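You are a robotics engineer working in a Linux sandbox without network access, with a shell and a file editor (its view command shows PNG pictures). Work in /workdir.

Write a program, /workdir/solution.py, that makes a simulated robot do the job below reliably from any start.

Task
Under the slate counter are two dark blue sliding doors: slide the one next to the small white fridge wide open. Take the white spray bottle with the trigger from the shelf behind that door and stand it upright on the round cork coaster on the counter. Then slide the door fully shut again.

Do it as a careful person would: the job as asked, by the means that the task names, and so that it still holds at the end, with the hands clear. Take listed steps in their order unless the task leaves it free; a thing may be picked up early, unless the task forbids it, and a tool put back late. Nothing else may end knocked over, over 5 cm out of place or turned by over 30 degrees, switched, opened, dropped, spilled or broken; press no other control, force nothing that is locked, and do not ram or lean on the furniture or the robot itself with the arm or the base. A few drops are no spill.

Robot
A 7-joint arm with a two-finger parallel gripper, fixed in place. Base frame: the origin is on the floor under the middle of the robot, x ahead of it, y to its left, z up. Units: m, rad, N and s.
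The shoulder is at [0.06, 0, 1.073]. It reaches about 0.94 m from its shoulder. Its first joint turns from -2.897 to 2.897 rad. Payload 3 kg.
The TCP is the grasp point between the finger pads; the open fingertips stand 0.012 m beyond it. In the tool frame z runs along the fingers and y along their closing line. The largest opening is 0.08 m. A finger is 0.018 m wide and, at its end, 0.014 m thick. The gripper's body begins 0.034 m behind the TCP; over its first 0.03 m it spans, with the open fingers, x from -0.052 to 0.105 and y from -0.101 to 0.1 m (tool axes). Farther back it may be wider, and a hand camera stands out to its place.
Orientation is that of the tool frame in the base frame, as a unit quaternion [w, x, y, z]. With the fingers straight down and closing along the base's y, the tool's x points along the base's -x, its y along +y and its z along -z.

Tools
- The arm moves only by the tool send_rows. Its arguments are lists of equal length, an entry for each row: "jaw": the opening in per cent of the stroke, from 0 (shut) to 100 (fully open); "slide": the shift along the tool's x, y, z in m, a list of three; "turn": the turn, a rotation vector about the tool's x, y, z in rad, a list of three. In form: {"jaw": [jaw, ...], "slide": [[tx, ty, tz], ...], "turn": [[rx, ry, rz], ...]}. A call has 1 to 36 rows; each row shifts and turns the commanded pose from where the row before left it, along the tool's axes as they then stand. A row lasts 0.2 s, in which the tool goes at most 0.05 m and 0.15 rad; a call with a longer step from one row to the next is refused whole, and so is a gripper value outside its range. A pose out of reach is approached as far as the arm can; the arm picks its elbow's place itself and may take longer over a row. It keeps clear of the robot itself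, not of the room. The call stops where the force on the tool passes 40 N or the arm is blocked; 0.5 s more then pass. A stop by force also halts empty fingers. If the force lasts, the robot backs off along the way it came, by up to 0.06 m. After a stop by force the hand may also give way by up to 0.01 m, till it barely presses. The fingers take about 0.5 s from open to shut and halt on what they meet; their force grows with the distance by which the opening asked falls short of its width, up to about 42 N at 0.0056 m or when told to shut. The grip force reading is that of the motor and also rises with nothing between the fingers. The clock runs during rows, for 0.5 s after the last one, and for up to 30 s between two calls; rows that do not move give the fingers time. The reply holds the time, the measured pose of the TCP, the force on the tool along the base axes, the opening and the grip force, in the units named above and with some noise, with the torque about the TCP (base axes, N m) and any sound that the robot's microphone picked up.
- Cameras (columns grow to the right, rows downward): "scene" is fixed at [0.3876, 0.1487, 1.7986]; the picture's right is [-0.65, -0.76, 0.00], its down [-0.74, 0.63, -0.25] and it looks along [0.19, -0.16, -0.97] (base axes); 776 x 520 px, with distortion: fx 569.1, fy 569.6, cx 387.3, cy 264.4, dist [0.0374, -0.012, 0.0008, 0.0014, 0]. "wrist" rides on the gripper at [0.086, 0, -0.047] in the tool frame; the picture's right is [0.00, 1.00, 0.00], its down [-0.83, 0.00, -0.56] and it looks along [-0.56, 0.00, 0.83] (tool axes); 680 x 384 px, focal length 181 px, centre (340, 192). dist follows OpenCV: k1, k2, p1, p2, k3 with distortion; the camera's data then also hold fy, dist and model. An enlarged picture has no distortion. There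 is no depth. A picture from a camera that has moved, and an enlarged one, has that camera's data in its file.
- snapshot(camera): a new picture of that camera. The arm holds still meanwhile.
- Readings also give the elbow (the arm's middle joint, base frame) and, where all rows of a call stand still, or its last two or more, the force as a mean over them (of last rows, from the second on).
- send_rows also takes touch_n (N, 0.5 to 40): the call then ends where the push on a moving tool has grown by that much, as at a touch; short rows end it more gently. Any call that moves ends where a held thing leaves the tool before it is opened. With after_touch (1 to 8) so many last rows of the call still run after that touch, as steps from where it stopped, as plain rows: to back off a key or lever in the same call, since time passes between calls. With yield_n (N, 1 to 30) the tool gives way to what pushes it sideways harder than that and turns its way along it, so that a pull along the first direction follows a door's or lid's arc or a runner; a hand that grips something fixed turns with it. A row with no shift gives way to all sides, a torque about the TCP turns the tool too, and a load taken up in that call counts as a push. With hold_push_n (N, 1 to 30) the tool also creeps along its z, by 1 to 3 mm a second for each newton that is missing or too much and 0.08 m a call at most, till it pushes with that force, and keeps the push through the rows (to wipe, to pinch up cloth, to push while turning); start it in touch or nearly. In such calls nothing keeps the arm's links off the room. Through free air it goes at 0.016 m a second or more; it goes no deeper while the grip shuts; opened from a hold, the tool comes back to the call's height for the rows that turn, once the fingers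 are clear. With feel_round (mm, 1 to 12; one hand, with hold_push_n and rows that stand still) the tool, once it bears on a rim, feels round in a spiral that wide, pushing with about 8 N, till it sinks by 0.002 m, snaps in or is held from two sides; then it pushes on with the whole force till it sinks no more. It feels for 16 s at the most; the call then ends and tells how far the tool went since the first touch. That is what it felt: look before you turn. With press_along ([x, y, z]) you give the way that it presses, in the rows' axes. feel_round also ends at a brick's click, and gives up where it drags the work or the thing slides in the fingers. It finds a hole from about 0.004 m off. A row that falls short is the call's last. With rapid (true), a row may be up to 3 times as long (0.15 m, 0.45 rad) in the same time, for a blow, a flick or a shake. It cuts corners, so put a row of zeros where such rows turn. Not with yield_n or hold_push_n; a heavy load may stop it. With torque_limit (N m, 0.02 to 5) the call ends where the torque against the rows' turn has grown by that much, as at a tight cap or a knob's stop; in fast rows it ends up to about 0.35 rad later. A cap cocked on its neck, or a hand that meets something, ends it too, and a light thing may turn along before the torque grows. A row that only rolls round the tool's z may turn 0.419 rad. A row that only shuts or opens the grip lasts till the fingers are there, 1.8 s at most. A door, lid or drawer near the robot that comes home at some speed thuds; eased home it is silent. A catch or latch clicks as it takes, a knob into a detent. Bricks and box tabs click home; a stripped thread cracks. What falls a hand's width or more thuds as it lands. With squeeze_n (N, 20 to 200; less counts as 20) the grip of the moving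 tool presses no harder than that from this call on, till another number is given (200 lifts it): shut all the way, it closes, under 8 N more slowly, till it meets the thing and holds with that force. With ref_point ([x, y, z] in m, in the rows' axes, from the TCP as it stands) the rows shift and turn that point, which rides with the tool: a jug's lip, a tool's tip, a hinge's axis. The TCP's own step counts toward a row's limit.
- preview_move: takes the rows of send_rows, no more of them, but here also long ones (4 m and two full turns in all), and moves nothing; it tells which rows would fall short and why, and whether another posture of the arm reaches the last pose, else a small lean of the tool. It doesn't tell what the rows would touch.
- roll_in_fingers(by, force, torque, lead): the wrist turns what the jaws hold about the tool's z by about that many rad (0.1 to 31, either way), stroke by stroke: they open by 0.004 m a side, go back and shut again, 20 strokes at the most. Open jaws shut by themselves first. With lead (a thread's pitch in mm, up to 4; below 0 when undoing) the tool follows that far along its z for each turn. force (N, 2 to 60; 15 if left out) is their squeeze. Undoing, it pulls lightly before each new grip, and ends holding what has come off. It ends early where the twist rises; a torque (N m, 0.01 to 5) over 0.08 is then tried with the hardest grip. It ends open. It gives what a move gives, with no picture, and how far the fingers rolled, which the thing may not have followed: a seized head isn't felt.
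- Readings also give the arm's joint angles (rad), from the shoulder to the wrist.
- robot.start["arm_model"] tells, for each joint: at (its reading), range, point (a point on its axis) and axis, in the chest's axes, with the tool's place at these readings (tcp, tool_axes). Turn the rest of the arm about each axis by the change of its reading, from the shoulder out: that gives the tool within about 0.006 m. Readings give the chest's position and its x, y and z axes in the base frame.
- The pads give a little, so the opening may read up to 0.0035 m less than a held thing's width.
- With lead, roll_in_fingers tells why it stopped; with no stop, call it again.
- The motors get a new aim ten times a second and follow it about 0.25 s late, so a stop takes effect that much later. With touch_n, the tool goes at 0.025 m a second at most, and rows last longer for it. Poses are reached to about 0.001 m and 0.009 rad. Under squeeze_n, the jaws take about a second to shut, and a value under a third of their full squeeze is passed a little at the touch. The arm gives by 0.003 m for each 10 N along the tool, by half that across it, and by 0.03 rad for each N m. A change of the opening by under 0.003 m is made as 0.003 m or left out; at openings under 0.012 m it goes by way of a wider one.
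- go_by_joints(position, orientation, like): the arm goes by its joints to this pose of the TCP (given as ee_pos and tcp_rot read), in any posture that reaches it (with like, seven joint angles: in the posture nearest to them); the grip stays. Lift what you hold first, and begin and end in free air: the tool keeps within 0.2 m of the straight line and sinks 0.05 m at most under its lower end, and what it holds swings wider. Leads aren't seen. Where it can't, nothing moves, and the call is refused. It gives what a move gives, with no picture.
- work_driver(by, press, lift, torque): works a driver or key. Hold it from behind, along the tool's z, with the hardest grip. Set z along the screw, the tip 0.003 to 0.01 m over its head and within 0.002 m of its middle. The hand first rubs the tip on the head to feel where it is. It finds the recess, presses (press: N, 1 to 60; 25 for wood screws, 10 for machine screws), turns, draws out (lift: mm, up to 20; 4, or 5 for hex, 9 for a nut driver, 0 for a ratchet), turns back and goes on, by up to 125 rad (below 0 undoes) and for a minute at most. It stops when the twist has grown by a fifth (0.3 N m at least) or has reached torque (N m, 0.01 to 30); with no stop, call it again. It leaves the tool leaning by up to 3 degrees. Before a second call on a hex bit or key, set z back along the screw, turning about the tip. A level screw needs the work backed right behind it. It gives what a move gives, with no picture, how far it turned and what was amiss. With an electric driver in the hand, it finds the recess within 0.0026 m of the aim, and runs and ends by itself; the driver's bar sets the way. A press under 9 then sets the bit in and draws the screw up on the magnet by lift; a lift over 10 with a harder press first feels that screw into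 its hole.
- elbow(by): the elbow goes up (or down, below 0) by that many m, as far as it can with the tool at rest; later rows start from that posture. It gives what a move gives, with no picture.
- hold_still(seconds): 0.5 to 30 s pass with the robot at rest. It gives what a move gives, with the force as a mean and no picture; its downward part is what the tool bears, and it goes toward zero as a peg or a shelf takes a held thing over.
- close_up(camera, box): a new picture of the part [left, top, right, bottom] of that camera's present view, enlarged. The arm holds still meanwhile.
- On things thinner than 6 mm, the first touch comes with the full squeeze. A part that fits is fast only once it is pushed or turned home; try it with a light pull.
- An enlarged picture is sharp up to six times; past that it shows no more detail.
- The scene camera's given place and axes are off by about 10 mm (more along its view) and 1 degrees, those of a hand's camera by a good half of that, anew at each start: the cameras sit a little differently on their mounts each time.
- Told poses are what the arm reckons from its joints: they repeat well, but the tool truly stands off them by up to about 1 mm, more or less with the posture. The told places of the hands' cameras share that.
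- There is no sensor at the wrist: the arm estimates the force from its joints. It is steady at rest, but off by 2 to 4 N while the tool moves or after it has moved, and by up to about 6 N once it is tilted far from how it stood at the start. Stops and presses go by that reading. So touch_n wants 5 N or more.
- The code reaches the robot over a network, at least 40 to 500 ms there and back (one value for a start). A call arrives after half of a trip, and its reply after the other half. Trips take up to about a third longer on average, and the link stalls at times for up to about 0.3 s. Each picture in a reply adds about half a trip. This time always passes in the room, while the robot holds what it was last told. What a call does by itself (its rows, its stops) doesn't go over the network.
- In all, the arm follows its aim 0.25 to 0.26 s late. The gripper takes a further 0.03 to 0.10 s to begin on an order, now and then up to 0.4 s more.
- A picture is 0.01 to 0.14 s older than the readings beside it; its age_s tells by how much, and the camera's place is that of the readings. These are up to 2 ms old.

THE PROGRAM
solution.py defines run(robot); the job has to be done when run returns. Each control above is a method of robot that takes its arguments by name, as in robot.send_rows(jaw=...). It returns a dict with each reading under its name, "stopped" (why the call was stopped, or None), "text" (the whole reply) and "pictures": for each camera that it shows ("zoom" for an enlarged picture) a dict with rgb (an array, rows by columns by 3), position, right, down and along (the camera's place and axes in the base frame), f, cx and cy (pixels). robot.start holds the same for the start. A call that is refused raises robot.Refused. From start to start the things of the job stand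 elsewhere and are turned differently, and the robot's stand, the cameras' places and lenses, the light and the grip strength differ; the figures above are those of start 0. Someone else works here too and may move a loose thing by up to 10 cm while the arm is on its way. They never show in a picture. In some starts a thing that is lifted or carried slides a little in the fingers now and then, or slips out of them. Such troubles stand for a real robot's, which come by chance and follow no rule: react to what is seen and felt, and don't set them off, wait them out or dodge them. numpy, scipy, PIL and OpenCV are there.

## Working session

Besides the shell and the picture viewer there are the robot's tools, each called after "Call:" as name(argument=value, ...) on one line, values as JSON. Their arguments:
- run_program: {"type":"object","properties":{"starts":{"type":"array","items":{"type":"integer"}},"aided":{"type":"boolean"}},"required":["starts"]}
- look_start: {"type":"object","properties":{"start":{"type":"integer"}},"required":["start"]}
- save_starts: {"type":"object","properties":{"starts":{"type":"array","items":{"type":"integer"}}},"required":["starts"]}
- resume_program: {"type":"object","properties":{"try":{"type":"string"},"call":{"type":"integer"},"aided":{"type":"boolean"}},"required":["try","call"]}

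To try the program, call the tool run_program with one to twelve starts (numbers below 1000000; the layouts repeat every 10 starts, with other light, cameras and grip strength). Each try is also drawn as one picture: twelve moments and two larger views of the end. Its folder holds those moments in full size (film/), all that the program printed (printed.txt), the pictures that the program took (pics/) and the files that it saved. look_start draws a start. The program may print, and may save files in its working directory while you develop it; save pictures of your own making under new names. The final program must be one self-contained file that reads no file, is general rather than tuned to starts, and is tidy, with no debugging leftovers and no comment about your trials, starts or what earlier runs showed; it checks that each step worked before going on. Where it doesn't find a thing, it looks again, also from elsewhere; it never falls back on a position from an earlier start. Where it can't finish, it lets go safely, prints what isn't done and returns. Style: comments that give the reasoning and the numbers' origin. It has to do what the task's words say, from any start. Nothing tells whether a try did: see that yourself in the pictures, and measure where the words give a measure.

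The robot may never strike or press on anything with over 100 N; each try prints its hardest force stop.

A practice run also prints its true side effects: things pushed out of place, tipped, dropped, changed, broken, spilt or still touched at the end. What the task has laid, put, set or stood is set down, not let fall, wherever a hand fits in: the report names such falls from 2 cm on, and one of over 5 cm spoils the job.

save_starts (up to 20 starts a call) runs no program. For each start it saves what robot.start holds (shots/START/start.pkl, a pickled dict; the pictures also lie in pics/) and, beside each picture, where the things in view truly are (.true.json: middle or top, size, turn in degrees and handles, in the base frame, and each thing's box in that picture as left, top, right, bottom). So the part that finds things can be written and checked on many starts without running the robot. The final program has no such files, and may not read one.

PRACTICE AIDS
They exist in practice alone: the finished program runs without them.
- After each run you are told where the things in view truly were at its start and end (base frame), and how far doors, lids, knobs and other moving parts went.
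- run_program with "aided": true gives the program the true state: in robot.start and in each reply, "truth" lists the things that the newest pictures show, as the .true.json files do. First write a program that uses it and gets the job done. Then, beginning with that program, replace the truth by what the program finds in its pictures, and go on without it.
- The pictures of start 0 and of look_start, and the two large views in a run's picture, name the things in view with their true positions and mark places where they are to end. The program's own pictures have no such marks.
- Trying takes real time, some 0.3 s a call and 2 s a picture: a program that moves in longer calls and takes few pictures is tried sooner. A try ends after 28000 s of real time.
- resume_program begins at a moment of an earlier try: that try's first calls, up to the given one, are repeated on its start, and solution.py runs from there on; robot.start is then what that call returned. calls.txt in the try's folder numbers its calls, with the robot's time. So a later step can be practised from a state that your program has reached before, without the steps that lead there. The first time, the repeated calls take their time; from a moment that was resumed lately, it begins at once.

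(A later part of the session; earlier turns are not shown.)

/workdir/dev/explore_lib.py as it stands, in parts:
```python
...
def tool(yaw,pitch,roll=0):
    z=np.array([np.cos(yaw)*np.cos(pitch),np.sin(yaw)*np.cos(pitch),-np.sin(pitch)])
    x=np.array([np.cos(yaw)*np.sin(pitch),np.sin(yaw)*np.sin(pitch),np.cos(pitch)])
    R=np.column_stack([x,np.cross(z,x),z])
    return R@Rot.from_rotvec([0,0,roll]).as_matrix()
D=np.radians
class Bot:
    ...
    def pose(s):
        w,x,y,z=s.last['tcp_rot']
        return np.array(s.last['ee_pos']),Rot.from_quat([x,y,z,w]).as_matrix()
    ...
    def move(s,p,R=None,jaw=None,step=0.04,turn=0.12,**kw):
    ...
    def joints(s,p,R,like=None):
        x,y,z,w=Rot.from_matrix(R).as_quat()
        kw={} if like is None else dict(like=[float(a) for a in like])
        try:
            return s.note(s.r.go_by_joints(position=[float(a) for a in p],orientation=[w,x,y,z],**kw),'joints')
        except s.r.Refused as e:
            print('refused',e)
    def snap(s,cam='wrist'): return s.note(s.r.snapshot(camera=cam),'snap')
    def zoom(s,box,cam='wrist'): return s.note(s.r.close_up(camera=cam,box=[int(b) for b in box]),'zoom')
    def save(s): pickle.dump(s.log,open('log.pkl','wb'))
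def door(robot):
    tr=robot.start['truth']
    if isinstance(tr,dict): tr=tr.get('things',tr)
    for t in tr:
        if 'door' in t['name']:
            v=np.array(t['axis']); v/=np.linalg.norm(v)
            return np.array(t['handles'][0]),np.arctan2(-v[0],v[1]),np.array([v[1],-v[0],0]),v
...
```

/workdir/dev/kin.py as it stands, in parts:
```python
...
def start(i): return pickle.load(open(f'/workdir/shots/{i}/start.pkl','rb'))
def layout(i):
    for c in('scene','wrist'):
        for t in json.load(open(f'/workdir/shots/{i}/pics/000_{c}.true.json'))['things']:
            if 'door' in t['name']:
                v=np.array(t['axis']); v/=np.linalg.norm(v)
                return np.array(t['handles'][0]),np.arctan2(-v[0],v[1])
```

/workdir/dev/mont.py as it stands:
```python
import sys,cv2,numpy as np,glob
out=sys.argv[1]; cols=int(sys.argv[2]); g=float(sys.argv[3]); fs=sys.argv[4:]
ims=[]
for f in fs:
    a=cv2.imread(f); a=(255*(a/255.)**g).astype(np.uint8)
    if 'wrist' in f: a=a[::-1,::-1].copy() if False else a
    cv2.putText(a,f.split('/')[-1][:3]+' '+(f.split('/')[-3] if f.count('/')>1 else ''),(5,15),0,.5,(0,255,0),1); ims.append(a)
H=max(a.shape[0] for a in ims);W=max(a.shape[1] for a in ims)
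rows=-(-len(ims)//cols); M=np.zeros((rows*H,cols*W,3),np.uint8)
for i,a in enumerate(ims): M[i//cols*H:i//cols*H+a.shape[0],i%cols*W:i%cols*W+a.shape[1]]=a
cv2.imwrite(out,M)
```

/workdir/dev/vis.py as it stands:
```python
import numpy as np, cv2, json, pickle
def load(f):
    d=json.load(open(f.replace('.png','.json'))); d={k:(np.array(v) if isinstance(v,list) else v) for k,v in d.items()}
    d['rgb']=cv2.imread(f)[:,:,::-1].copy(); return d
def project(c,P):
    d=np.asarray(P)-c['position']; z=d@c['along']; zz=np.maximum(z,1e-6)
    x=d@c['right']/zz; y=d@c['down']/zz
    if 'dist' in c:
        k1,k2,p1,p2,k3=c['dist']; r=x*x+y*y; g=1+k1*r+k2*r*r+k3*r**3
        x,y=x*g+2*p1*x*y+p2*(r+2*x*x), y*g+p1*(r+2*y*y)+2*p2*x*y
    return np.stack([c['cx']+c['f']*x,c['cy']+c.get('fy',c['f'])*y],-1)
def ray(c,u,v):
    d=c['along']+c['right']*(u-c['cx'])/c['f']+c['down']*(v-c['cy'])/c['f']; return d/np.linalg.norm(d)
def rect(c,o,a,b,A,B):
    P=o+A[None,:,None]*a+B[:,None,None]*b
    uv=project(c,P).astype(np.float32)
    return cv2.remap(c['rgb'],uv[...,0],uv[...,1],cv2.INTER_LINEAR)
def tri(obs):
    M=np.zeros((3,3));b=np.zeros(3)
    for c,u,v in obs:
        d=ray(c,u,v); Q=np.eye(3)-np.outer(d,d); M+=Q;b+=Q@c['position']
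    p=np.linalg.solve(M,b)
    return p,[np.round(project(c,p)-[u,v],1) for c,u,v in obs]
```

View /workdir/dev/m.png

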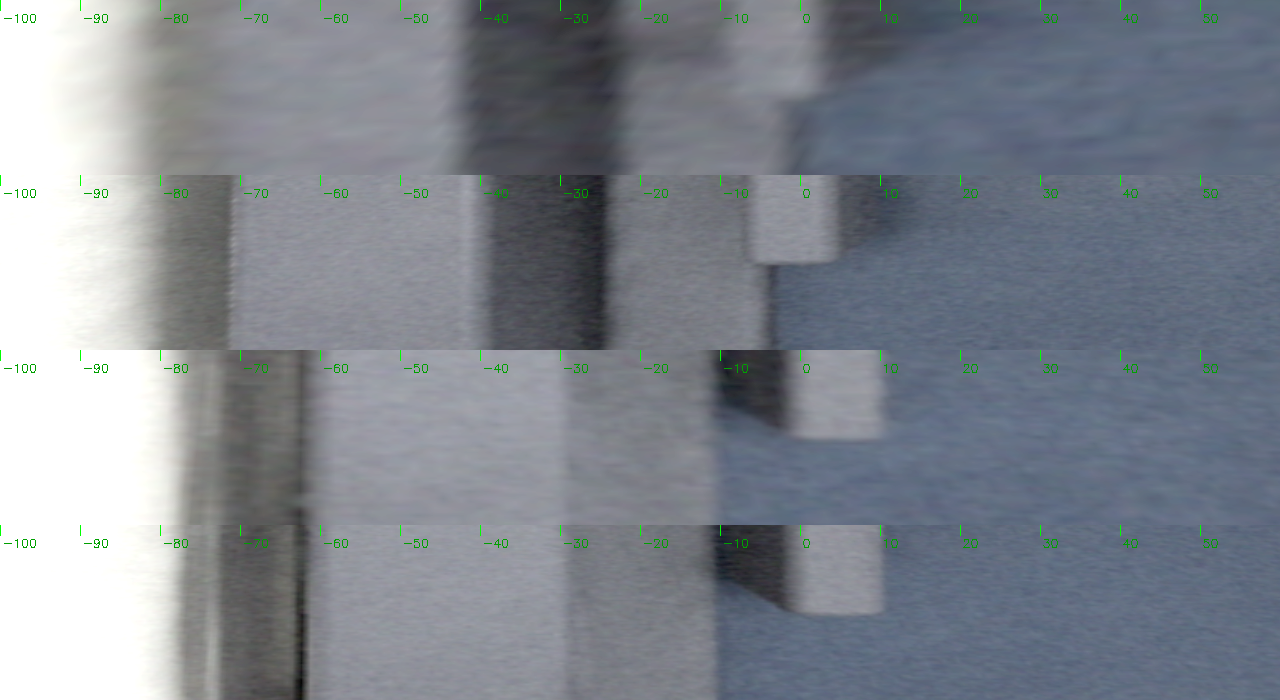

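```bash
cd /workdir; cat dev/explore_lib.py > solution.py; cat >> solution.py <<'EOF'
def run(robot):
    b=Bot(robot); h,yaw,n,v=door(robot)
    c=robot.start['pictures']['scene']
    p=np.array([0.58,0.05,1.15])
    def shot():
        P,R=b.pose(); d=P-0.06*R[:,2]-c['position']; u=c['cx']+c['f']*(d@c['right'])/(d@c['along']); w=c['cy']+c['f']*(d@c['down'])/(d@c['along'])
        b.zoom([max(0,u-170),max(0,w-150),min(776,u+170),min(520,w+150)],'scene')
    b.move(p,tool(0,D(90),np.pi))
    b.move(p+[0.05,0,0.05],tool(0,D(30),np.pi))
    b.joints(np.array([0.62,0.1,1.2]),tool(D(60),D(0),np.pi)); shot()
    b.move(b.pose()[0],tool(D(60),D(0),np.pi/2),jaw=25); shot()
    b.move(b.pose()[0],tool(D(60),D(0),0),jaw=0); shot(); b.snap()
    b.move(b.pose()[0],tool(D(60),D(0),0),jaw=100); shot(); b.snap()
    b.save()
EOF
```

```text
(no output)
```

Call:
run_program(starts=[0], aided=true)

```text
start 0: the program ran to its end; ended at 20 s after 12 calls; force stops 0; side effects: none; picture: runs/004_start0/film.png
truly, at the start (base frame, m): shelf cupboard sliding door middle [0.658, 0.07, 0.441], slid to 0.0 (shut 0.0, open 0.54); cork coaster middle [0.733, 0.03, 0.913], turned 102.0 degrees
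truly, at the end (base frame, m): shelf cupboard sliding door middle [0.658, 0.07, 0.441], slid to 0.0 (shut 0.0, open 0.54); cork coaster middle [0.733, 0.03, 0.913], turned 102.0 degrees; lid middle [0.92, 0.32, 1.143], turned -110.0 degrees; dish soap bottle middle [0.92, 0.32, 1.029], turned -110.0 degrees; salt crock lid middle [1.01, 0.12, 1.025], turned 180.0 degrees
truly, parts that move: shelf cupboard sliding door slides from 0 (shut) to 540 (open) mm: 0 at the start, 0 to 0 on the way, 0 at the end
move 2.8 [0.5798, 0.0499, 1.1494] F [1.6, -0.2, 0.3] gap 0.0801 q [0.483, -0.131, -0.368, 2.005, -0.049, 1.258, 0.133] stop None []
   err [-0.0002 -0.0001 -0.0006] [-0.     0.002 -0.   ]
move 5.3 [0.6297, 0.0506, 1.1992] F [0.1, -2.4, 0.1] gap 0.0801 q [-0.188, -0.258, 0.115, 2.405, -0.983, -0.103, 0.969] stop None []
   err [-0.0003  0.0006 -0.0008] [ 0.004 -0.002  0.005]
joints 10.2 [0.62, 0.1001, 1.2] F [-0.4, -6.0, 1.9] gap 0.0801 q [1.543, -1.094, -1.239, 2.356, 1.014, 0.271, -2.033] stop None []
zoom None None F None gap None q None stop None ['zoom']
move 13.9 [0.6195, 0.1004, 1.2004] F [-0.9, -6.3, 1.0] gap 0.0196 q [1.607, -1.333, -1.283, 2.436, 0.372, 0.108, -3.142] stop None []
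   err [-0.0005  0.0003  0.0004] [ 0.     0.    -0.003]
zoom None None F None gap None q None stop None ['zoom']
move 17.8 [0.6199, 0.1013, 1.2] F [-0.3, -5.0, 2.2] gap 0.0 q [1.707, -1.723, -1.405, 2.358, -1.031, 0.264, -3.658] stop None []
   err [ 0.0004  0.0009 -0.0004] [-0.004  0.001 -0.005]
zoom None None F None gap None q None stop None ['zoom']
snap None None F None gap None q None stop None ['wrist']
move 19.8 [0.6193, 0.102, 1.2011] F [0.0, -4.3, 2.4] gap 0.0794 q [1.705, -1.721, -1.405, 2.358, -1.03, 0.262, -3.655] stop None []
   err [-0.0006  0.0007  0.0011] [-0.003  0.002 -0.003]
zoom None None F None gap None q None stop None ['zoom']
snap None None F None gap None q None stop None ['wrist']
```

```bash
cd /workdir; P=runs/004_start0/pics; python3 dev/mont.py dev/m.png 2 0.8 $P/*zoom.png $P/0[01][1-9]_wrist.png $P/010_wrist.png 2>/dev/null || python3 dev/mont.py dev/m.png 2 0.8 $P/*zoom.png $P/0[01][1-9]_wrist.png; ls $P
```

```text
000_scene.json
000_scene.png
000_wrist.json
000_wrist.png
005_zoom.json
005_zoom.png
008_zoom.json
008_zoom.png
011_zoom.json
011_zoom.png
012_wrist.json
012_wrist.png
014_zoom.json
014_zoom.png
015_wrist.json
015_wrist.png
```

View /workdir/dev/m.png

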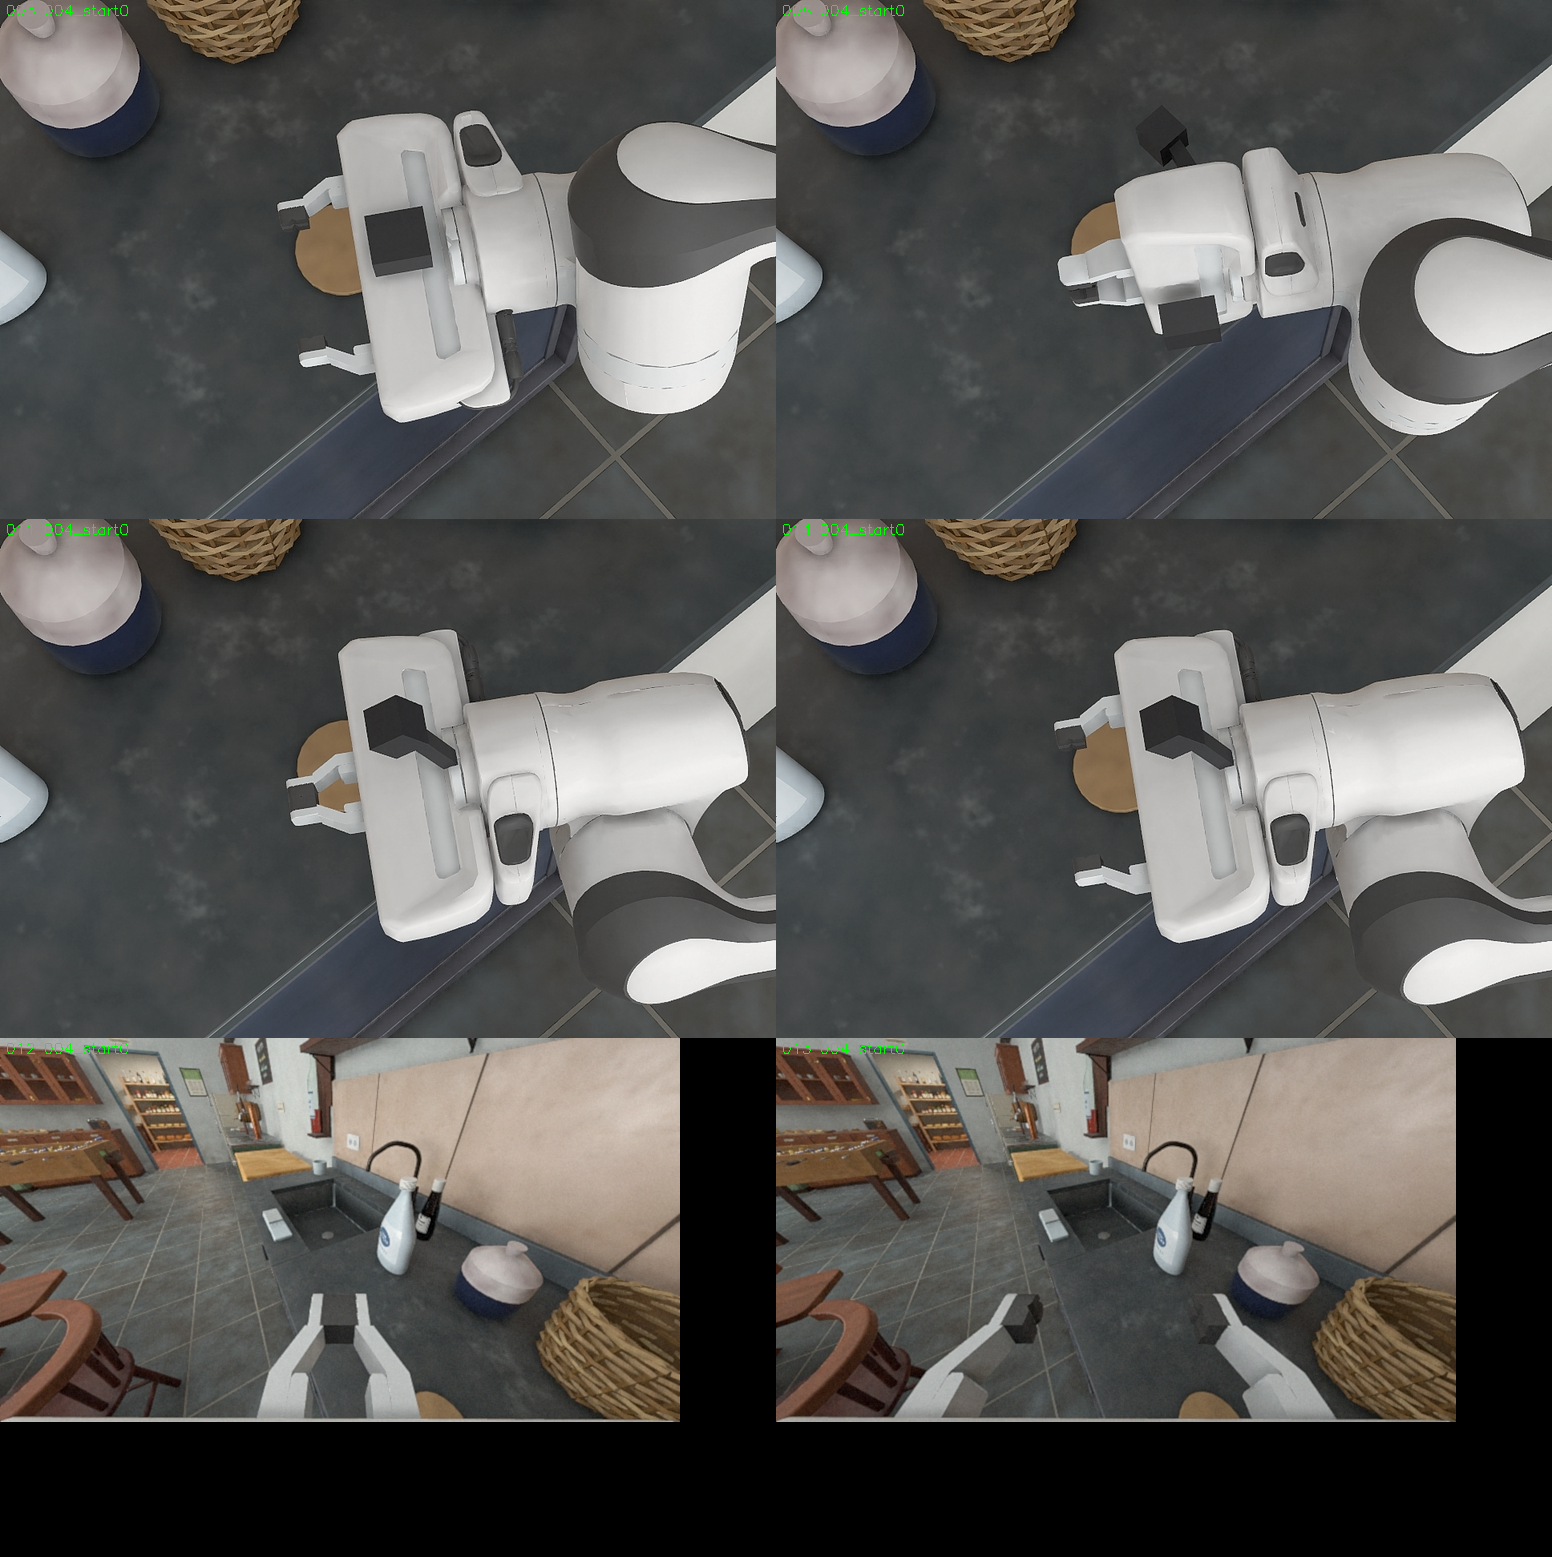

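```bash
cd /workdir/dev; python3 -c "
from vis import *; from kin import *
def grid(im,A,B,st):
    for a in np.arange(-3,3,st):
        x=int(round((a-A[0])/(A[1]-A[0]))); y=int(round((a-B[0])/(B[1]-B[0])))
        cv2.line(im,(x,0),(x,8),(0,255,0)); cv2.putText(im,'%.1f'%a,(x-10,20),0,.35,(0,255,0))
        cv2.line(im,(0,y),(8,y),(0,255,0)); cv2.putText(im,'%.1f'%a,(10,y+4),0,.35,(0,255,0))
o=[]
for i,cam in ((9,'scene'),(2,'scene'),(3,'wrist'),(5,'wrist')):
    h,yaw=layout(i); n=np.array([np.cos(yaw),np.sin(yaw),0]); v=np.array([-n[1],n[0],0])
    c=start(i)['pictures'][cam]; A=np.arange(1.0,-0.8,-0.00125*2); B=np.arange(0.7,-0.2,-0.00125*2)
    im=rect(c,h*[1,1,0]+[0,0,.91],v,n,A,B); im=(255*(im/255.)**.7).astype(np.uint8); grid(im,A,B,0.1); o.append(im)
f=[]
for i in (2,12):
    h,yaw=layout(i); n=np.array([np.cos(yaw),np.sin(yaw),0]); v=np.array([-n[1],n[0],0])
    c=start(i)['pictures']['wrist']; A=np.arange(2.0,-1.6,-0.005); B=np.arange(0.3,-2,-0.005)
    im=rect(c,h*[1,1,0],v,n,A,B); im=(255*(im/255.)**.6).astype(np.uint8); grid(im,A,B,0.2); f.append(im)
cv2.imwrite('m.png',np.vstack([np.hstack(o[:2]),np.hstack(o[2:]),np.hstack(f)])[:,:,::-1])
"
```

```text
(no output)
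```

View /workdir/dev/m.png

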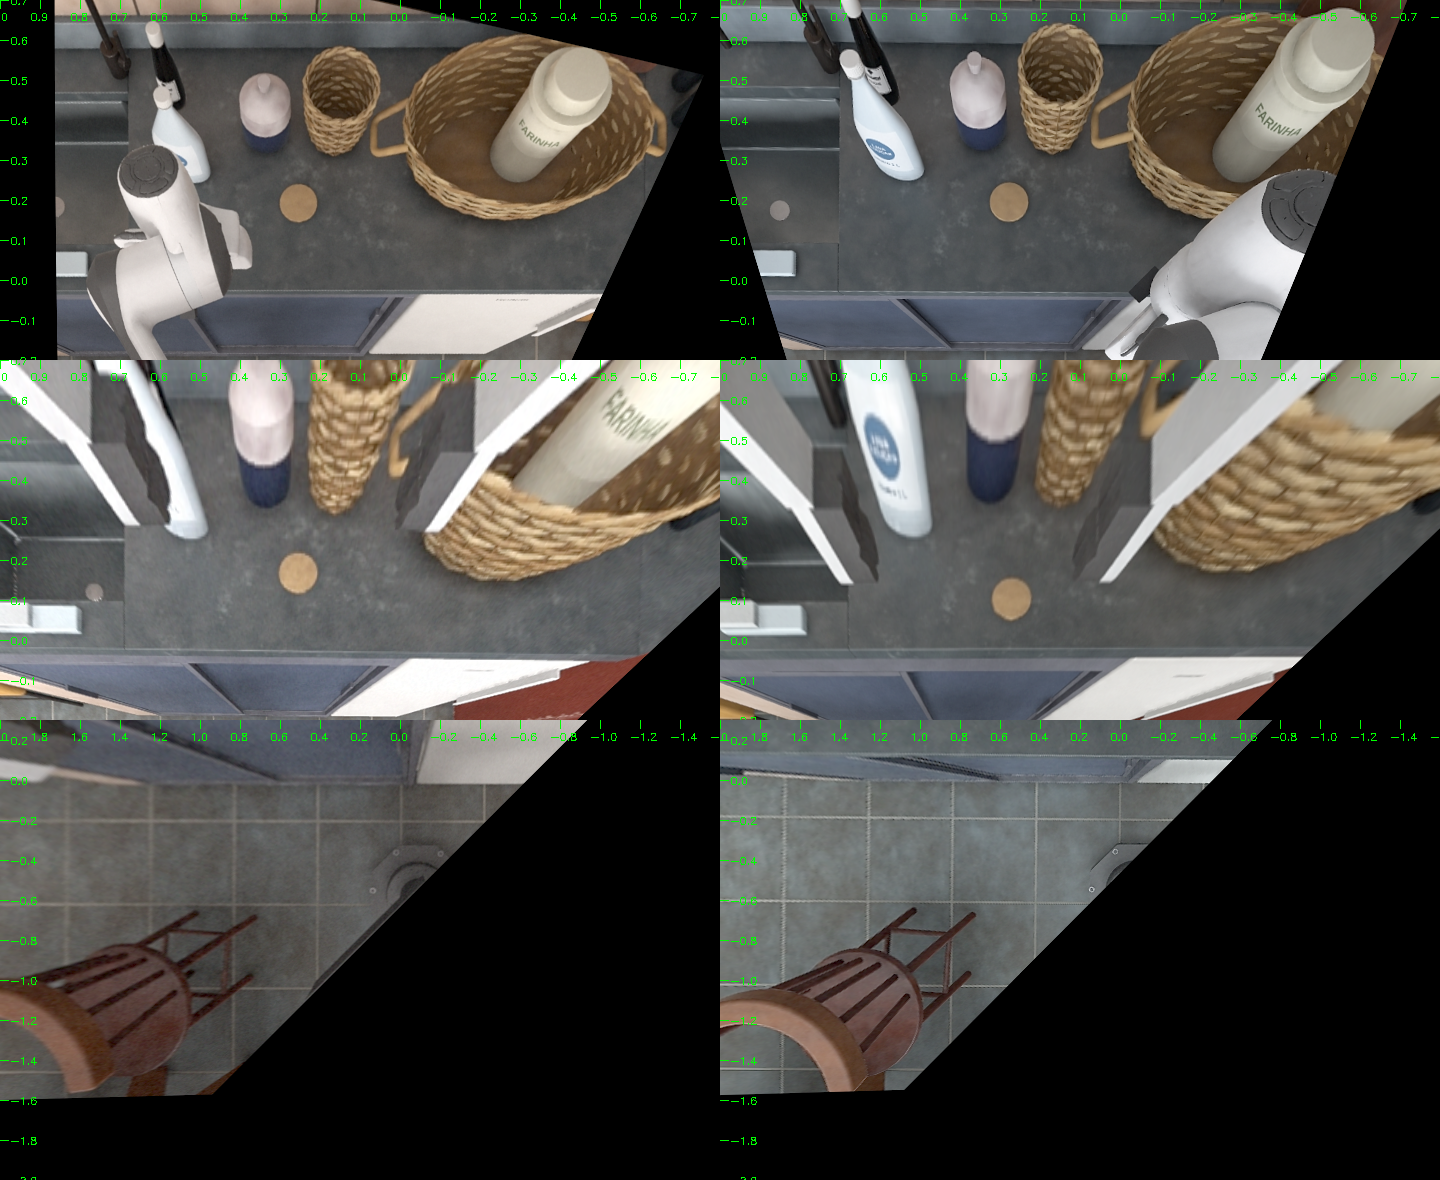

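```bash
cd /workdir/dev; cat > arm.py <<'EOF'
import numpy as np
from scipy.spatial.transform import Rotation as Rot
UP=np.array([0,0,1.]); D=np.radians
def rz(a):
    a=np.asarray(a,float); c,s,o=np.cos(a),np.sin(a),np.zeros_like(a)
    return np.stack([c,-s,o,s,c,o,o,o,o+1],-1).reshape(a.shape+(3,3))
def ry(a):
    a=np.asarray(a,float); c,s,o=np.cos(a),np.sin(a),np.zeros_like(a)
    return np.stack([c,o,s,o,o+1,o,-s,o,c],-1).reshape(a.shape+(3,3))
def wrap(a): return (a+np.pi)%(2*np.pi)-np.pi
def hand(yaw=0,pitch=0,roll=0):
    "roll 0: camera on top"
    return rz(yaw)@ry(pitch+np.pi/2)@rz(roll+np.pi)
UPPER=np.array([.0825,0,.316]); FORE=np.array([-.0825,0,.384]); WRIST=.088; TOOL=.207
LO=np.array([-2.86234,-1.72788,-2.86234,0.10472,-2.86234,-0.57596,-3.64774]); HI=np.array([2.86234,1.72788,2.86234,3.03687,2.86234,3.12414,2.07694])
class Arm:
    "in kitchen frame"
    def __init__(s,shoulder,heading): s.S=np.array(shoulder,float); s.heading=heading
    def frames(s,q):
        q=np.asarray(q,float)
        R3=rz(q[...,0]+s.heading)@ry(q[...,1])@rz(q[...,2]); E=s.S+R3@UPPER
        R4=R3@ry(q[...,3]); W=E+R4@FORE
        R5=R4@rz(q[...,4]); R6=R5@ry(q[...,5]); R7=R6@rz(q[...,6])
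        T=W+R6@np.array([-WRIST,0,TOOL])
        return (E,R3),(E,R4),(W,R5),(W,R6),(T,R7)
    def fk(s,q): return s.frames(q)[-1]
    def postures(s,p,R,step=0.03):
        q7=np.arange(LO[6],HI[6],step); R6=R@rz(-q7)
        reach=p-R6@np.array([-WRIST,0,TOOL])-s.S
        a,b=np.linalg.norm(UPPER),np.linalg.norm(FORE)
        with np.errstate(invalid='ignore'):
            q4=np.arccos(((reach**2).sum(1)-a*a-b*b)/(2*a*b))+np.arctan2(UPPER[0],UPPER[2])-np.arctan2(FORE[0],FORE[2])
            d4=ry(-q4)@UPPER+FORE; d6=np.einsum('nji,nj->ni',R6,reach)
            spread=np.arccos(d4[:,2]/np.hypot(d6[:,0],d6[:,2]))
        out=[]
        for sg in (1,-1):
            q6=wrap(sg*spread-np.arctan2(d6[:,0],d6[:,2]))
            d5=np.einsum('nij,nj->ni',ry(q6),d6)
            q5=wrap(np.arctan2(0,d4[:,0])-np.arctan2(d5[:,1],d5[:,0]))
            R3=rz(-s.heading)@R6@ry(-q6)@rz(-q5)@ry(-q4)
            for t in (1,-1):
                q2=t*np.arccos(np.clip(R3[:,2,2],-1,1)); q1=np.arctan2(t*R3[:,1,2],t*R3[:,0,2]); q3=np.arctan2(t*R3[:,2,1],-t*R3[:,2,0])
                out.append(np.stack([q1,q2,q3,q4,q5,q6,q7],1))
        q=np.vstack(out); return q[((q>LO)&(q<HI)).all(1)]
def slack(q): return np.minimum(q-LO,HI-q).min(-1)
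def setup(i):
    from kin import layout
    h,yaw=layout(i); return Arm(rz(-yaw)@(np.array([.06,0,1.073])-h*[1,1,0]),-yaw)
EOF
python3 -c "
from arm import *; from kin import start
np.set_printoptions(precision=4,suppress=True,linewidth=200)
A=Arm([.06,0,1.073],0)
import pickle
for t,r in pickle.load(open('../runs/003_start0/log.pkl','rb'))+[('s',start(i)) for i in range(3)]:
    if 'ee_pos' in r:
        p,R=A.fk(r['joint angles']); w,x,y,z=r['tcp_rot']; Rm=Rot.from_quat([x,y,z,w]).as_matrix()
        Q=A.postures(np.array(r['ee_pos']),Rm); d=np.abs(Q-r['joint angles']).max(1)
        print(p-r['ee_pos'],Rot.from_matrix(R@Rm.T).as_rotvec(),len(Q),d.min(),np.abs(A.fk(Q)[0]-r['ee_pos']).max())
print(hand(0,0,0),hand(0,D(90),np.pi))
for i in (0,1,2,3,5,6,8,9):
    A=setup(i); print(i,A.S)
    for pitch,yaw in ((0,0),(10,0),(20,0),(20,8),(20,-8)):
        o=''
        for sg in (1,-1):
            for v in np.arange(0,.541,.02):
                Q=A.postures(np.array([-.004,v,.61]),hand(D(yaw),D(pitch)),0.02); Q=Q[(Q[:,4]*sg>0)&(Q[:,1]>0)]
                o+=('.' if not len(Q) else str(min(9,int(slack(Q).max()/.02))))
            o+='   '
        print('   %2d %3d'%(pitch,yaw),o)
"
```

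```text
[-0.0002 -0.0005 -0.0003] [ 0.0003  0.0011 -0.0016] 105 0.020663081862475008 4.440892098500626e-16
[-0.     -0.0001 -0.0003] [ 0.0012  0.0006 -0.0004] 202 0.005740000000031831 3.3306690738754696e-16
[-0.0003  0.0002 -0.0004] [ 0.0002  0.0006 -0.0013] 150 0.012740000000031282 4.440892098500626e-16
[ 0.0007 -0.0003  0.0007] [-0.002  -0.0002  0.0007] 314 0.004259999999970732 5.551115123125783e-16
[-0.0003  0.0002 -0.0003] [-0.0002  0.001   0.002 ] 132 0.04813444859252858 3.885780586188048e-16
[0.0007 0.0002 0.0001] [ 0.0001 -0.0009  0.0003] 101 0.02000086158760861 4.440892098500626e-16
[-0.0001  0.     -0.0002] [-0.0002 -0.0007  0.0001] 143 0.027900669105931475 4.440892098500626e-16
[[-0. -0.  1.]
 [ 0. -1.  0.]
 [ 1.  0.  0.]] [[-1. -0.  0.]
 [-0.  1.  0.]
 [-0. -0. -1.]]
0 [-0.578  0.218  1.073]
    0   0 99999999999999999876543210..   3556789999999999999999999999   
   10   0 999999999999999987653210....   2345678999999999999999999999   
   20   0 99999999999977654211........   ..01233457899999999999999999   
   20   8 999999999999999876543210....   ......0123456788999999999999   
   20  -8 99999998776543210...........   1234568899999999999999999999   
1 [-0.4957  0.3755  1.073 ]
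    0   0 9999999999999999999999999987   ....012355679999999999999999   
   10   0 9999999999999999999999999976   .....01234678999999999999999   
   20   0 9999999999999999999999976543   ........01245678999999999999   
   20   8 9999999999999999999999999976   ...........01335678999999999   
   20  -8 9999999999999999999976543210   .....01234678999999999999999   
2 [-0.495  -0.0396  1.073 ]
    0   0 99999986543210..............   999999999999999999999999962.   
   10   0 999997654321................   9999999999999999999999999995   
   20   0 9987643210..................   9999999999999999999999999999   
   20   8 9999987543210...............   9999999999999999999999999999   
   20  -8 7643210.....................   9999999999999999999999999994   
3 [-0.628  0.368  1.073]
    0   0 9999999999999999999999987655   .....01234567889999999999999   
   10   0 9999999999999999999998876543   .......012345678999999999999   
   20   0 99999999999999999876543210..   ...........00123456789999999   
   20   8 9999999999999999999999765432   ...............0012345678999   
   20  -8 99999999999988655432100.....   ........01234568999999999999   
5 [-0.628  0.268  1.073]
    0   0 9999999999999999998765543210   0123456788999999999999999999   
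   10   0 99999999999999998876543210..   ..01234567899999999999999999   
   20   0 999999999999876543210.......   ......0012345678999999999999   
   20   8 9999999999999999976543210...   ..........001234567899999999   
   20  -8 999999988655432100..........   ...0123456899999999999999999   
6 [-0.5954  0.1259  1.073 ]
    0   0 999999999999876543220.......   7899999999999999999999999999   
   10   0 99999999998765433200........   6789999999999999999999999999   
   20   0 999999876543210.............   2345678999999999999999999999   
   20   8 9999999999876543210.........   ..01234557789999999999999999   
   20  -8 998765432210................   5689999999999999999999999999   
8 [-0.5452  0.2256  1.073 ]
    0   0 999999999999999999876543210.   3457899999999999999999999999   
   10   0 9999999999999999987644310...   2345678999999999999999999999   
   20   0 9999999999999876543210......   ..01234568999999999999999999   
   20   8 9999999999999999986543210...   .....01234567899999999999999   
   20  -8 9999999998876443210.........   1245678999999999999999999999   
9 [-0.578  0.268  1.073]
    0   0 9999999999999999999987654221   1234567899999999999999999999   
   10   0 999999999999999999876543210.   .012345678999999999999999999   
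   20   0 99999999999999876543210.....   .....01234567899999999999999   
   20   8 99999999999999999987543210..   ........01224456789999999999   
   20  -8 99999999998765433110........   ..02345678999999999999999999   
```

```bash
cd /workdir/dev; python3 -c "
from vis import *; from kin import *
def grid(im,A,B,st):
    for a in np.arange(-3,3,st):
        x=int(round((a-A[0])/(A[1]-A[0]))); y=int(round((a-B[0])/(B[1]-B[0])))
        cv2.line(im,(x,0),(x,8),(0,255,0)); cv2.putText(im,'%.1f'%a,(x-10,20),0,.35,(0,255,0))
        cv2.line(im,(0,y),(8,y),(0,255,0)); cv2.putText(im,'%.1f'%a,(10,y+4),0,.35,(0,255,0))
o=[]
for i,cam in ((6,'wrist'),(6,'scene'),(1,'wrist')):
    c=start(i)['pictures'][cam]; A=np.arange(.5,-0.5,-0.0022); B=np.arange(0.4,-0.5,-0.0022)
    im=rect(c,np.array([0,0,.74]),np.array([0,1,0]),np.array([1,0,0]),A,B); im=(255*(im/255.)**.6).astype(np.uint8); grid(im,A,B,0.1); o.append(im)
f=[]
for i in (1,6,8):
    h,yaw=layout(i); n=np.array([np.cos(yaw),np.sin(yaw),0]); v=np.array([-n[1],n[0],0])
    c=start(i)['pictures']['wrist']; A=np.arange(.5,-2,-0.0055); B=np.arange(0.5,-1.75,-0.0055)
    im=rect(c,h*[1,1,0],v,n,A,B); im=(255*(im/255.)**.6).astype(np.uint8); grid(im,A,B,0.2); f.append(im)
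cv2.imwrite('m.png',np.vstack([np.hstack(o),np.hstack(f)])[:,:,::-1])
"
```

```text
(no output)
```

View /workdir/dev/m.png

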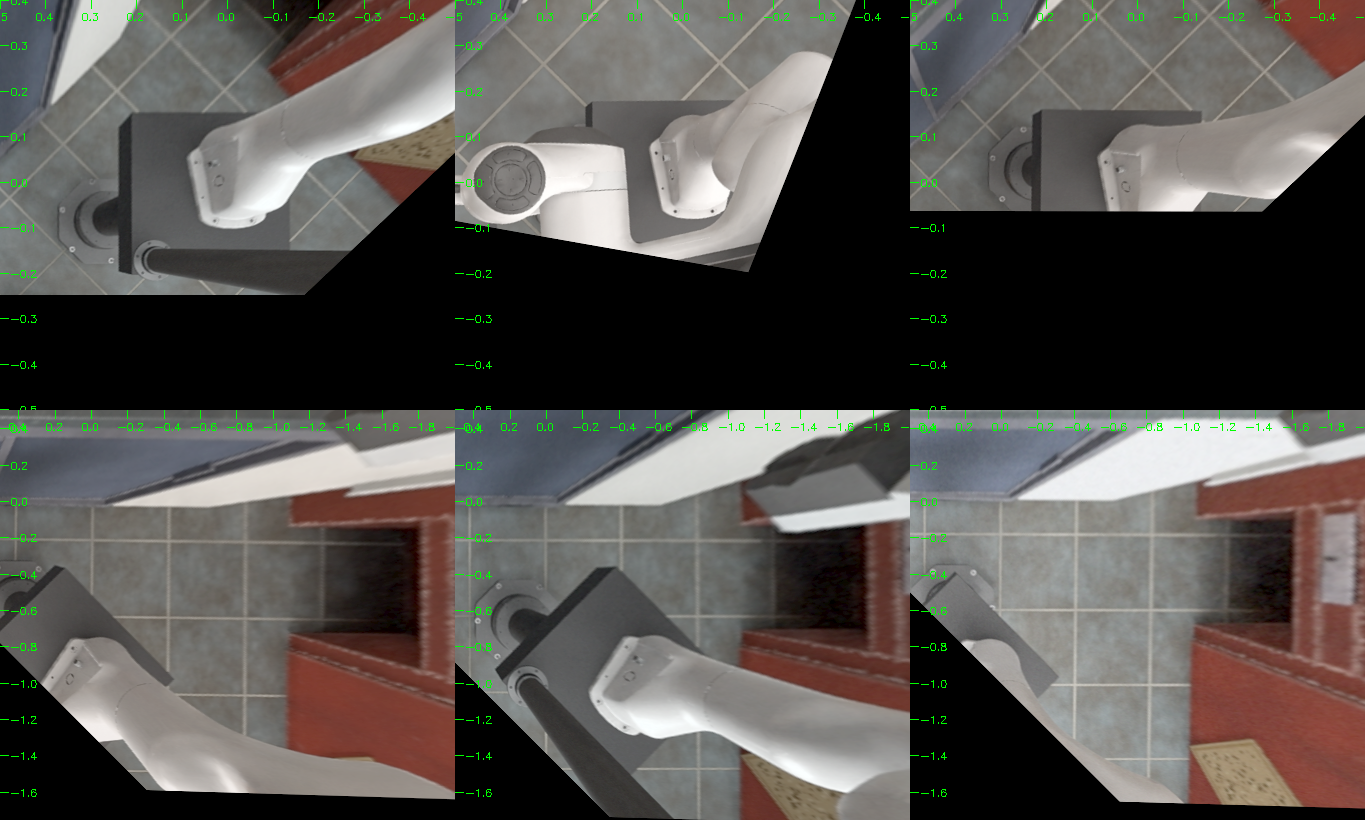

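```bash
cd /workdir/dev; cat > part_arm.py <<'EOF'
import numpy as np
import cv2
from scipy.spatial.transform import Rotation

deg = np.radians
IN, LEFT, UP = np.eye(3)


def rz(a):
    a = np.asarray(a, float)
    c, s, o = np.cos(a), np.sin(a), np.zeros_like(a)
    return np.stack([c, -s, o, s, c, o, o, o, o + 1], -1).reshape(a.shape + (3, 3))


def ry(a):
    a = np.asarray(a, float)
    c, s, o = np.cos(a), np.sin(a), np.zeros_like(a)
    return np.stack([c, o, s, o, o + 1, o, -s, o, c], -1).reshape(a.shape + (3, 3))


def wrap(a):
    return (a + np.pi) % (2 * np.pi) - np.pi


def hand(yaw=0.0, pitch=0.0, roll=0.0):
    """Tool axes: level and facing the counter with the camera on top, then turned left, dipped and rolled."""
    return rz(yaw) @ ry(pitch + np.pi / 2) @ rz(roll + np.pi)


def box(u0, u1, v0, v1, z0, z1):
    return np.array([[u0, v0, z0], [u1, v1, z1]], float)


def box_distance(points, boxes):
    d = np.maximum(boxes[:, 0] - points[..., None, :], points[..., None, :] - boxes[:, 1])
    return (np.linalg.norm(np.maximum(d, 0), axis=-1) + np.minimum(d.max(-1), 0)).min(-1)


ROOM = np.array([
    box(-0.025, 1, -2, 2, 0.845, 0.91),     # counter slab and the rail under it
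    box(-0.025, 1, -2, -0.032, 0, 0.9),     # fridge and frame post
    box(-0.08, 0, -0.68, -0.55, 0.3, 0.9),  # fridge handle
    box(-0.02, 1, 0.53, 2, 0, 0.9),         # other door
    box(0.30, 1, -2, 2, 0.9, 1.25),         # things along the wall
    box(0.23, 1, 0.47, 2, 0.9, 1.2),        # dish soap
    box(0.15, 1, -2, 0.08, 0.9, 1.25),      # big basket
    box(0.55, 1, -2, 2, 0, 3),              # wall
    box(-3, 1, -2, -1.0, 0, 3),             # stove
    box(-1.1, -0.58, 0.66, 1.15, 0, 0.95),  # chair
])
DOORWAY = box(-0.02, 1, -0.05, 0.6, 0, 0.9)
STAND = np.array([box(-0.21, 0.17, -0.15, 0.22, 0.69, 0.745), box(-0.08, 0.08, -0.05, 0.11, 0, 0.7),
                  box(-0.2, -0.14, 0.14, 0.2, 0.7, 2.5), box(-0.04, 0.14, -0.08, 0.08, 0.7, 1.14)])


class Arm:
    UPPER = np.array([0.0825, 0, 0.316])
    FORE = np.array([-0.0825, 0, 0.384])
    TOOL = np.array([-0.088, 0, 0.207])
    # (link, centre in the link's axes, radius)
    BALLS = [(0, [-0.06, 0, -0.12], 0.07), (0, [0, -0.05, 0], 0.08), (0, [0, 0.05, 0], 0.08),
             (1, [-0.08, 0, 0.10], 0.07), (1, [-0.0825, 0, 0.17], 0.065),
             (2, [0, 0.06, -0.14], 0.05), (2, [0, 0.08, -0.07], 0.05), (2, [0, 0.07, 0], 0.062), (2, [0, 0, 0], 0.062),
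             (3, [-0.088, 0, -0.01], 0.055), (3, [-0.088, 0, 0.06], 0.055),
             (4, [-0.03, 0.04, -0.12], 0.04), (4, [0.03, -0.04, -0.12], 0.04),
             (4, [0.03, 0.04, -0.12], 0.04), (4, [-0.03, -0.04, -0.12], 0.04),
             (4, [0, -0.072, -0.067], 0.036), (4, [0, -0.025, -0.067], 0.036),
             (4, [0, 0.025, -0.067], 0.036), (4, [0, 0.072, -0.067], 0.036),
             (4, [0.09, 0, -0.056], 0.027), (4, [0, 0.045, -0.01], 0.024), (4, [0, -0.045, -0.01], 0.024)]
    LINKS = 11

    def __init__(self, start):
        self.lo, self.hi = np.array(start["arm_model"]["range"]).T
        self.shoulder = np.array(start["chest position"]) + start["arm_model"]["point"][0]
        self.place(np.zeros(3), 0.0)
        self.room = np.vstack([ROOM, [DOORWAY]])
        self.load = []

    def place(self, origin, yaw):
        self.origin, self.yaw, self.axes = np.array(origin, float), yaw, rz(yaw)

    def to_base(self, p):
        return p @ self.axes.T + self.origin

    def to_room(self, p):
        return (p - self.origin) @ self.axes

    def frames(self, q):
        q = np.asarray(q, float)
        r3 = rz(q[..., 0] - self.yaw) @ ry(q[..., 1]) @ rz(q[..., 2])
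        r4 = r3 @ ry(q[..., 3])
        r5 = r4 @ rz(q[..., 4])
        r6 = r5 @ ry(q[..., 5])
        elbow = self.to_room(self.shoulder) + r3 @ self.UPPER
        wrist = elbow + r4 @ self.FORE
        return (elbow, r3), (elbow, r4), (wrist, r5), (wrist, r6), (wrist + r6 @ self.TOOL, r6 @ rz(q[..., 6]))

    def postures(self, p, axes, step=0.04):
        q7 = np.arange(self.lo[6], self.hi[6], step)
        r6 = axes @ rz(-q7)
        reach = p - r6 @ self.TOOL - self.to_room(self.shoulder)
        a, b = np.linalg.norm(self.UPPER), np.linalg.norm(self.FORE)
        crank = np.arctan2(self.UPPER[0], self.UPPER[2]) - np.arctan2(self.FORE[0], self.FORE[2])
        with np.errstate(invalid="ignore"):
            q4 = crank + np.arccos(((reach ** 2).sum(1) - a * a - b * b) / (2 * a * b))
            d4 = ry(-q4) @ self.UPPER + self.FORE
            d6 = np.einsum("nji,nj->ni", r6, reach)
            spread = np.arccos(d4[:, 2] / np.hypot(d6[:, 0], d6[:, 2]))
        found = []
        for side in (1, -1):
            q6 = wrap(side * spread - np.arctan2(d6[:, 0], d6[:, 2]))
            d5 = np.einsum("nij,nj->ni", ry(q6), d6)
            q5 = wrap(np.arctan2(0, d4[:, 0]) - np.arctan2(d5[:, 1], d5[:, 0]))
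            r3 = rz(self.yaw) @ r6 @ ry(-q6) @ rz(-q5) @ ry(-q4)
            for s in (1, -1):
                found.append(np.stack([np.arctan2(s * r3[:, 1, 2], s * r3[:, 0, 2]),
                                       s * np.arccos(np.clip(r3[:, 2, 2], -1, 1)),
                                       np.arctan2(s * r3[:, 2, 1], -s * r3[:, 2, 0]), q4, q5, q6, q7], 1))
        q = np.vstack(found)
        return q[self.slack(q) > 0.02]

    def slack(self, q):
        return np.minimum(q - self.lo, self.hi - q).min(-1)

    def clearance(self, q, links_only=False):
        frames = self.frames(q)
        balls = self.BALLS[:self.LINKS] if links_only else self.BALLS + self.load
        centres = np.stack([frames[k][0] + frames[k][1] @ np.array(c, float) for k, c, _ in balls], -2)
        radii = np.array([r for _, _, r in balls])
        room = (box_distance(centres, self.room) - radii).min(-1)
        own = (box_distance(self.to_base(centres[..., 1:, :]), STAND) - radii[1:]).min(-1)
        return np.minimum(room, own + 0.02)

    def track(self, poses, start=None):
        """Per posture at the first pose: how many poses it can follow, and its worst margin on the way."""
        sets = []
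        for p, axes in poses:
            q = self.postures(p, axes)
            margin = np.minimum(self.slack(q), 5 * (self.clearance(q, True) - 0.01)) if len(q) else np.zeros(0)
            if not (margin > 0.03).any():
                break
            sets.append((q[margin > 0.03], margin[margin > 0.03]))
        if not sets:
            return np.zeros((0, 7)), np.zeros(0)
        later, score = sets[-1][0], np.minimum(sets[-1][1], 0.9)
        for q, margin in sets[-2::-1]:
            near = np.abs(q[:, None] - later[None]).max(-1) < 0.3
            ahead = np.where(near, score, -1).max(1)
            steps = np.floor(ahead)
            score = steps + 1 + np.minimum(np.where(ahead < 0, 0.9, ahead - steps), margin)
            later = q
        return later, score + 1

    def free(self, a, b, margin, rule=None):
        q = np.linspace(a, b, 2 + int(np.abs(b - a).max() / 0.04))
        need = np.minimum(margin, np.minimum(self.clearance(a) + 0.15 * np.abs(q - a).max(1),
                                             self.clearance(b) + 0.15 * np.abs(q - b).max(1)) - 0.003)
        return (self.clearance(q) >= need).all() and (rule is None or rule(q).all())

    def route(self, a, b, margin=0.05, rule=None, pool=None):
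        """Joint waypoints from a to b (RRT-connect, then short cuts), or None."""
        if self.free(a, b, margin, rule):
            return [a, b]
        rng = np.random.default_rng(0)
        trees = [[(a, None)], [(b, None)]]
        for k in range(1500):
            aim = rng.uniform(self.lo + 0.1, self.hi - 0.1) if pool is None else pool[rng.integers(len(pool))]
            ends = []
            for tree, stride in ((trees[k % 2], 0.8), (trees[1 - k % 2], 99)):
                i = int(np.argmin([np.linalg.norm(q - aim) for q, _ in tree]))
                q = tree[i][0]
                aim = q + (aim - q) * min(1, stride / (np.linalg.norm(aim - q) + 1e-9))
                if self.clearance(aim) < margin or not self.free(q, aim, margin, rule):
                    break
                tree.append((aim, i))
                ends.append(tree)
            if len(ends) == 2:
                halves = []
                for tree in trees:
                    i, half = len(tree) - 1, []
                    while i is not None:
                        half.append(tree[i][0])
                        i = tree[i][1]
                    halves.append(half)
                path = halves[0][::-1] + halves[1][1:]
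                for _ in range(60):
                    if len(path) < 3:
                        break
                    i, j = sorted(rng.choice(len(path) - 1, 2, replace=False))
                    x, y = (path[n] + rng.uniform() * (path[n + 1] - path[n]) for n in (i, j))
                    if min(self.clearance(x), self.clearance(y)) >= margin and self.free(x, y, margin, rule):
                        path[i + 1:j + 1] = [x, y]
                short, i = [path[0]], 0
                while i < len(path) - 1:
                    i = next(j for j in range(len(path) - 1, i, -1)
                             if j == i + 1 or self.free(path[i], path[j], margin, rule))
                    short.append(path[i])
                return short
        return None
EOF
cat > part_bot.py <<'EOF'


class Bot:
    def __init__(self, robot):
        self.robot, self.now, self.arm = robot, robot.start, Arm(robot.start)
        self.jaw = 100.0 * min(1, robot.start["finger_gap"] / 0.08)
        self.log = []

    def note(self, r, tag):
        if "ee_pos" in r:
            self.now = r
            print(tag, r["time"], np.round(self.pose()[0], 4), "F", np.round(np.array(r["contact_force"]) @ self.arm.axes, 1), "gap", r["finger_gap"], "q", r["joint angles"], "clear %.3f" % self.arm.clearance(self.q(), True), r["stopped"] or "", [l for l in r["text"].split("\n") if "sound" in l or "hear" in l] or "")
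        self.log.append((tag, r, self.now["ee_pos"], self.now["tcp_rot"], self.now["finger_gap"]))
        return r

    def q(self):
        return np.array(self.now["joint angles"])

    def pose(self):
        w, x, y, z = self.now["tcp_rot"]
        return self.arm.to_room(np.array(self.now["ee_pos"])), self.arm.axes.T @ Rotation.from_quat([x, y, z, w]).as_matrix()

    def move(self, p, axes=None, jaw=None, step=0.03, **options):
        p0, axes0 = self.pose()
        if jaw is not None:
            self.jaw = jaw
        turn = np.zeros(3) if axes is None else Rotation.from_matrix(axes0.T @ axes).as_rotvec()
        n = max(1, int(np.ceil(max(np.linalg.norm(p - p0) / step, np.linalg.norm(turn) / 0.1))))
        slides = [((p - p0) / n @ axes0 @ Rotation.from_rotvec(turn * i / n).as_matrix()).tolist() for i in range(n)]
        for i in range(0, n, 36):
            rows = slides[i:i + 36]
            r = self.note(self.robot.send_rows(jaw=[self.jaw] * len(rows), slide=rows, turn=[(turn / n).tolist()] * len(rows), **options), "move")
            if r["stopped"]:
                break
        return r

    def grip(self, gap, **options):
        self.jaw = 100 * gap / 0.08
        return self.note(self.robot.send_rows(jaw=[self.jaw] * 3, slide=[[0, 0, 0]] * 3, turn=[[0, 0, 0]] * 3, **options), "grip")

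    def follow(self, path):
        for a, b in zip(path, path[1:]):
            for q in np.linspace(a, b, 1 + int(np.ceil(np.abs(b - a).max() / 0.9)))[1:]:
                p, axes = self.arm.frames(q)[-1]
                x, y, z, w = Rotation.from_matrix(self.arm.axes @ axes).as_quat()
                self.note(self.robot.go_by_joints(position=self.arm.to_base(p).tolist(), orientation=[w, x, y, z], like=q.tolist()), "joints")
                print("    off", np.round(self.q() - q, 2))

    def reach(self, poses):
        q, score = self.arm.track(poses)
        steps = np.floor(score)
        merit = steps + np.minimum(score - steps, 0.25) - 0.01 * np.linalg.norm(q - self.q(), axis=1)
        i = np.argmax(merit)
        print("reach", len(poses), score[i], np.round(q[i], 2))
        path = self.arm.route(self.q(), q[i])
        print("path", len(path))
        self.follow(path)

    def snap(self, camera="wrist"):
        return self.note(self.robot.snapshot(camera=camera), "snap")

    def zoom(self, b, camera="wrist"):
        return self.note(self.robot.close_up(camera=camera, box=[int(x) for x in b]), "zoom")

    def save(self):
        import pickle
        pickle.dump((self.arm.origin, self.arm.yaw, self.robot.start, self.log), open("log.pkl", "wb"))


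def aided_place(bot):
    for t in bot.robot.start["truth"]:
        if "sliding door" in t["name"]:
            v = np.array(t["axis"]) / np.linalg.norm(t["axis"])
            bot.arm.place((np.array(t["handles"][0]) - t["now"] * v) * [1, 1, 0], np.arctan2(-v[0], v[1]))
EOF
cat > t1.py <<'EOF'


def run(robot):
    b = Bot(robot); aided_place(b)
    try:
        R = hand(0, deg(5))
        P = lambda u, v, z=0.6: np.array([u, v, z])
        b.grip(0.024)
        b.reach([(P(-0.09, 0), R), (P(-0.05, 0), R)] + [(P(-0.005, v), R) for v in np.linspace(0, 0.54, 19)])
        b.snap()
        b.move(P(-0.04, 0), R); b.snap()
        b.move(P(-0.005, 0), R, touch_n=6); b.snap()
        b.move(P(0.02, 0), R, touch_n=6, step=0.003); b.snap()
        b.move(b.pose()[0] - [0.005, 0, 0], R)
        u = b.pose()[0][0]
        b.grip(0)
        for v in (0.05, 0.25, 0.45, 0.52):
            b.move(P(u, v), R, step=0.015)
        b.move(P(u, 0.56), R, touch_n=10, step=0.005)
        b.snap()
        b.grip(0.022)
        b.move(b.pose()[0] - [0.09, 0, 0], R)
        b.snap()
        b.grip(0.08)
        for v, z in ((0.4, 0.62), (0.25, 0.62), (0.1, 0.62), (0.25, 0.55)):
            b.reach([(P(-0.1, v, z), hand(0, deg(0)))])
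            r = b.snap()
            print(r["truth"])
        b.snap("scene")
    finally:
        b.save()
EOF
cat part_arm.py part_bot.py t1.py > ../solution.py
```

```text
(no output)
```

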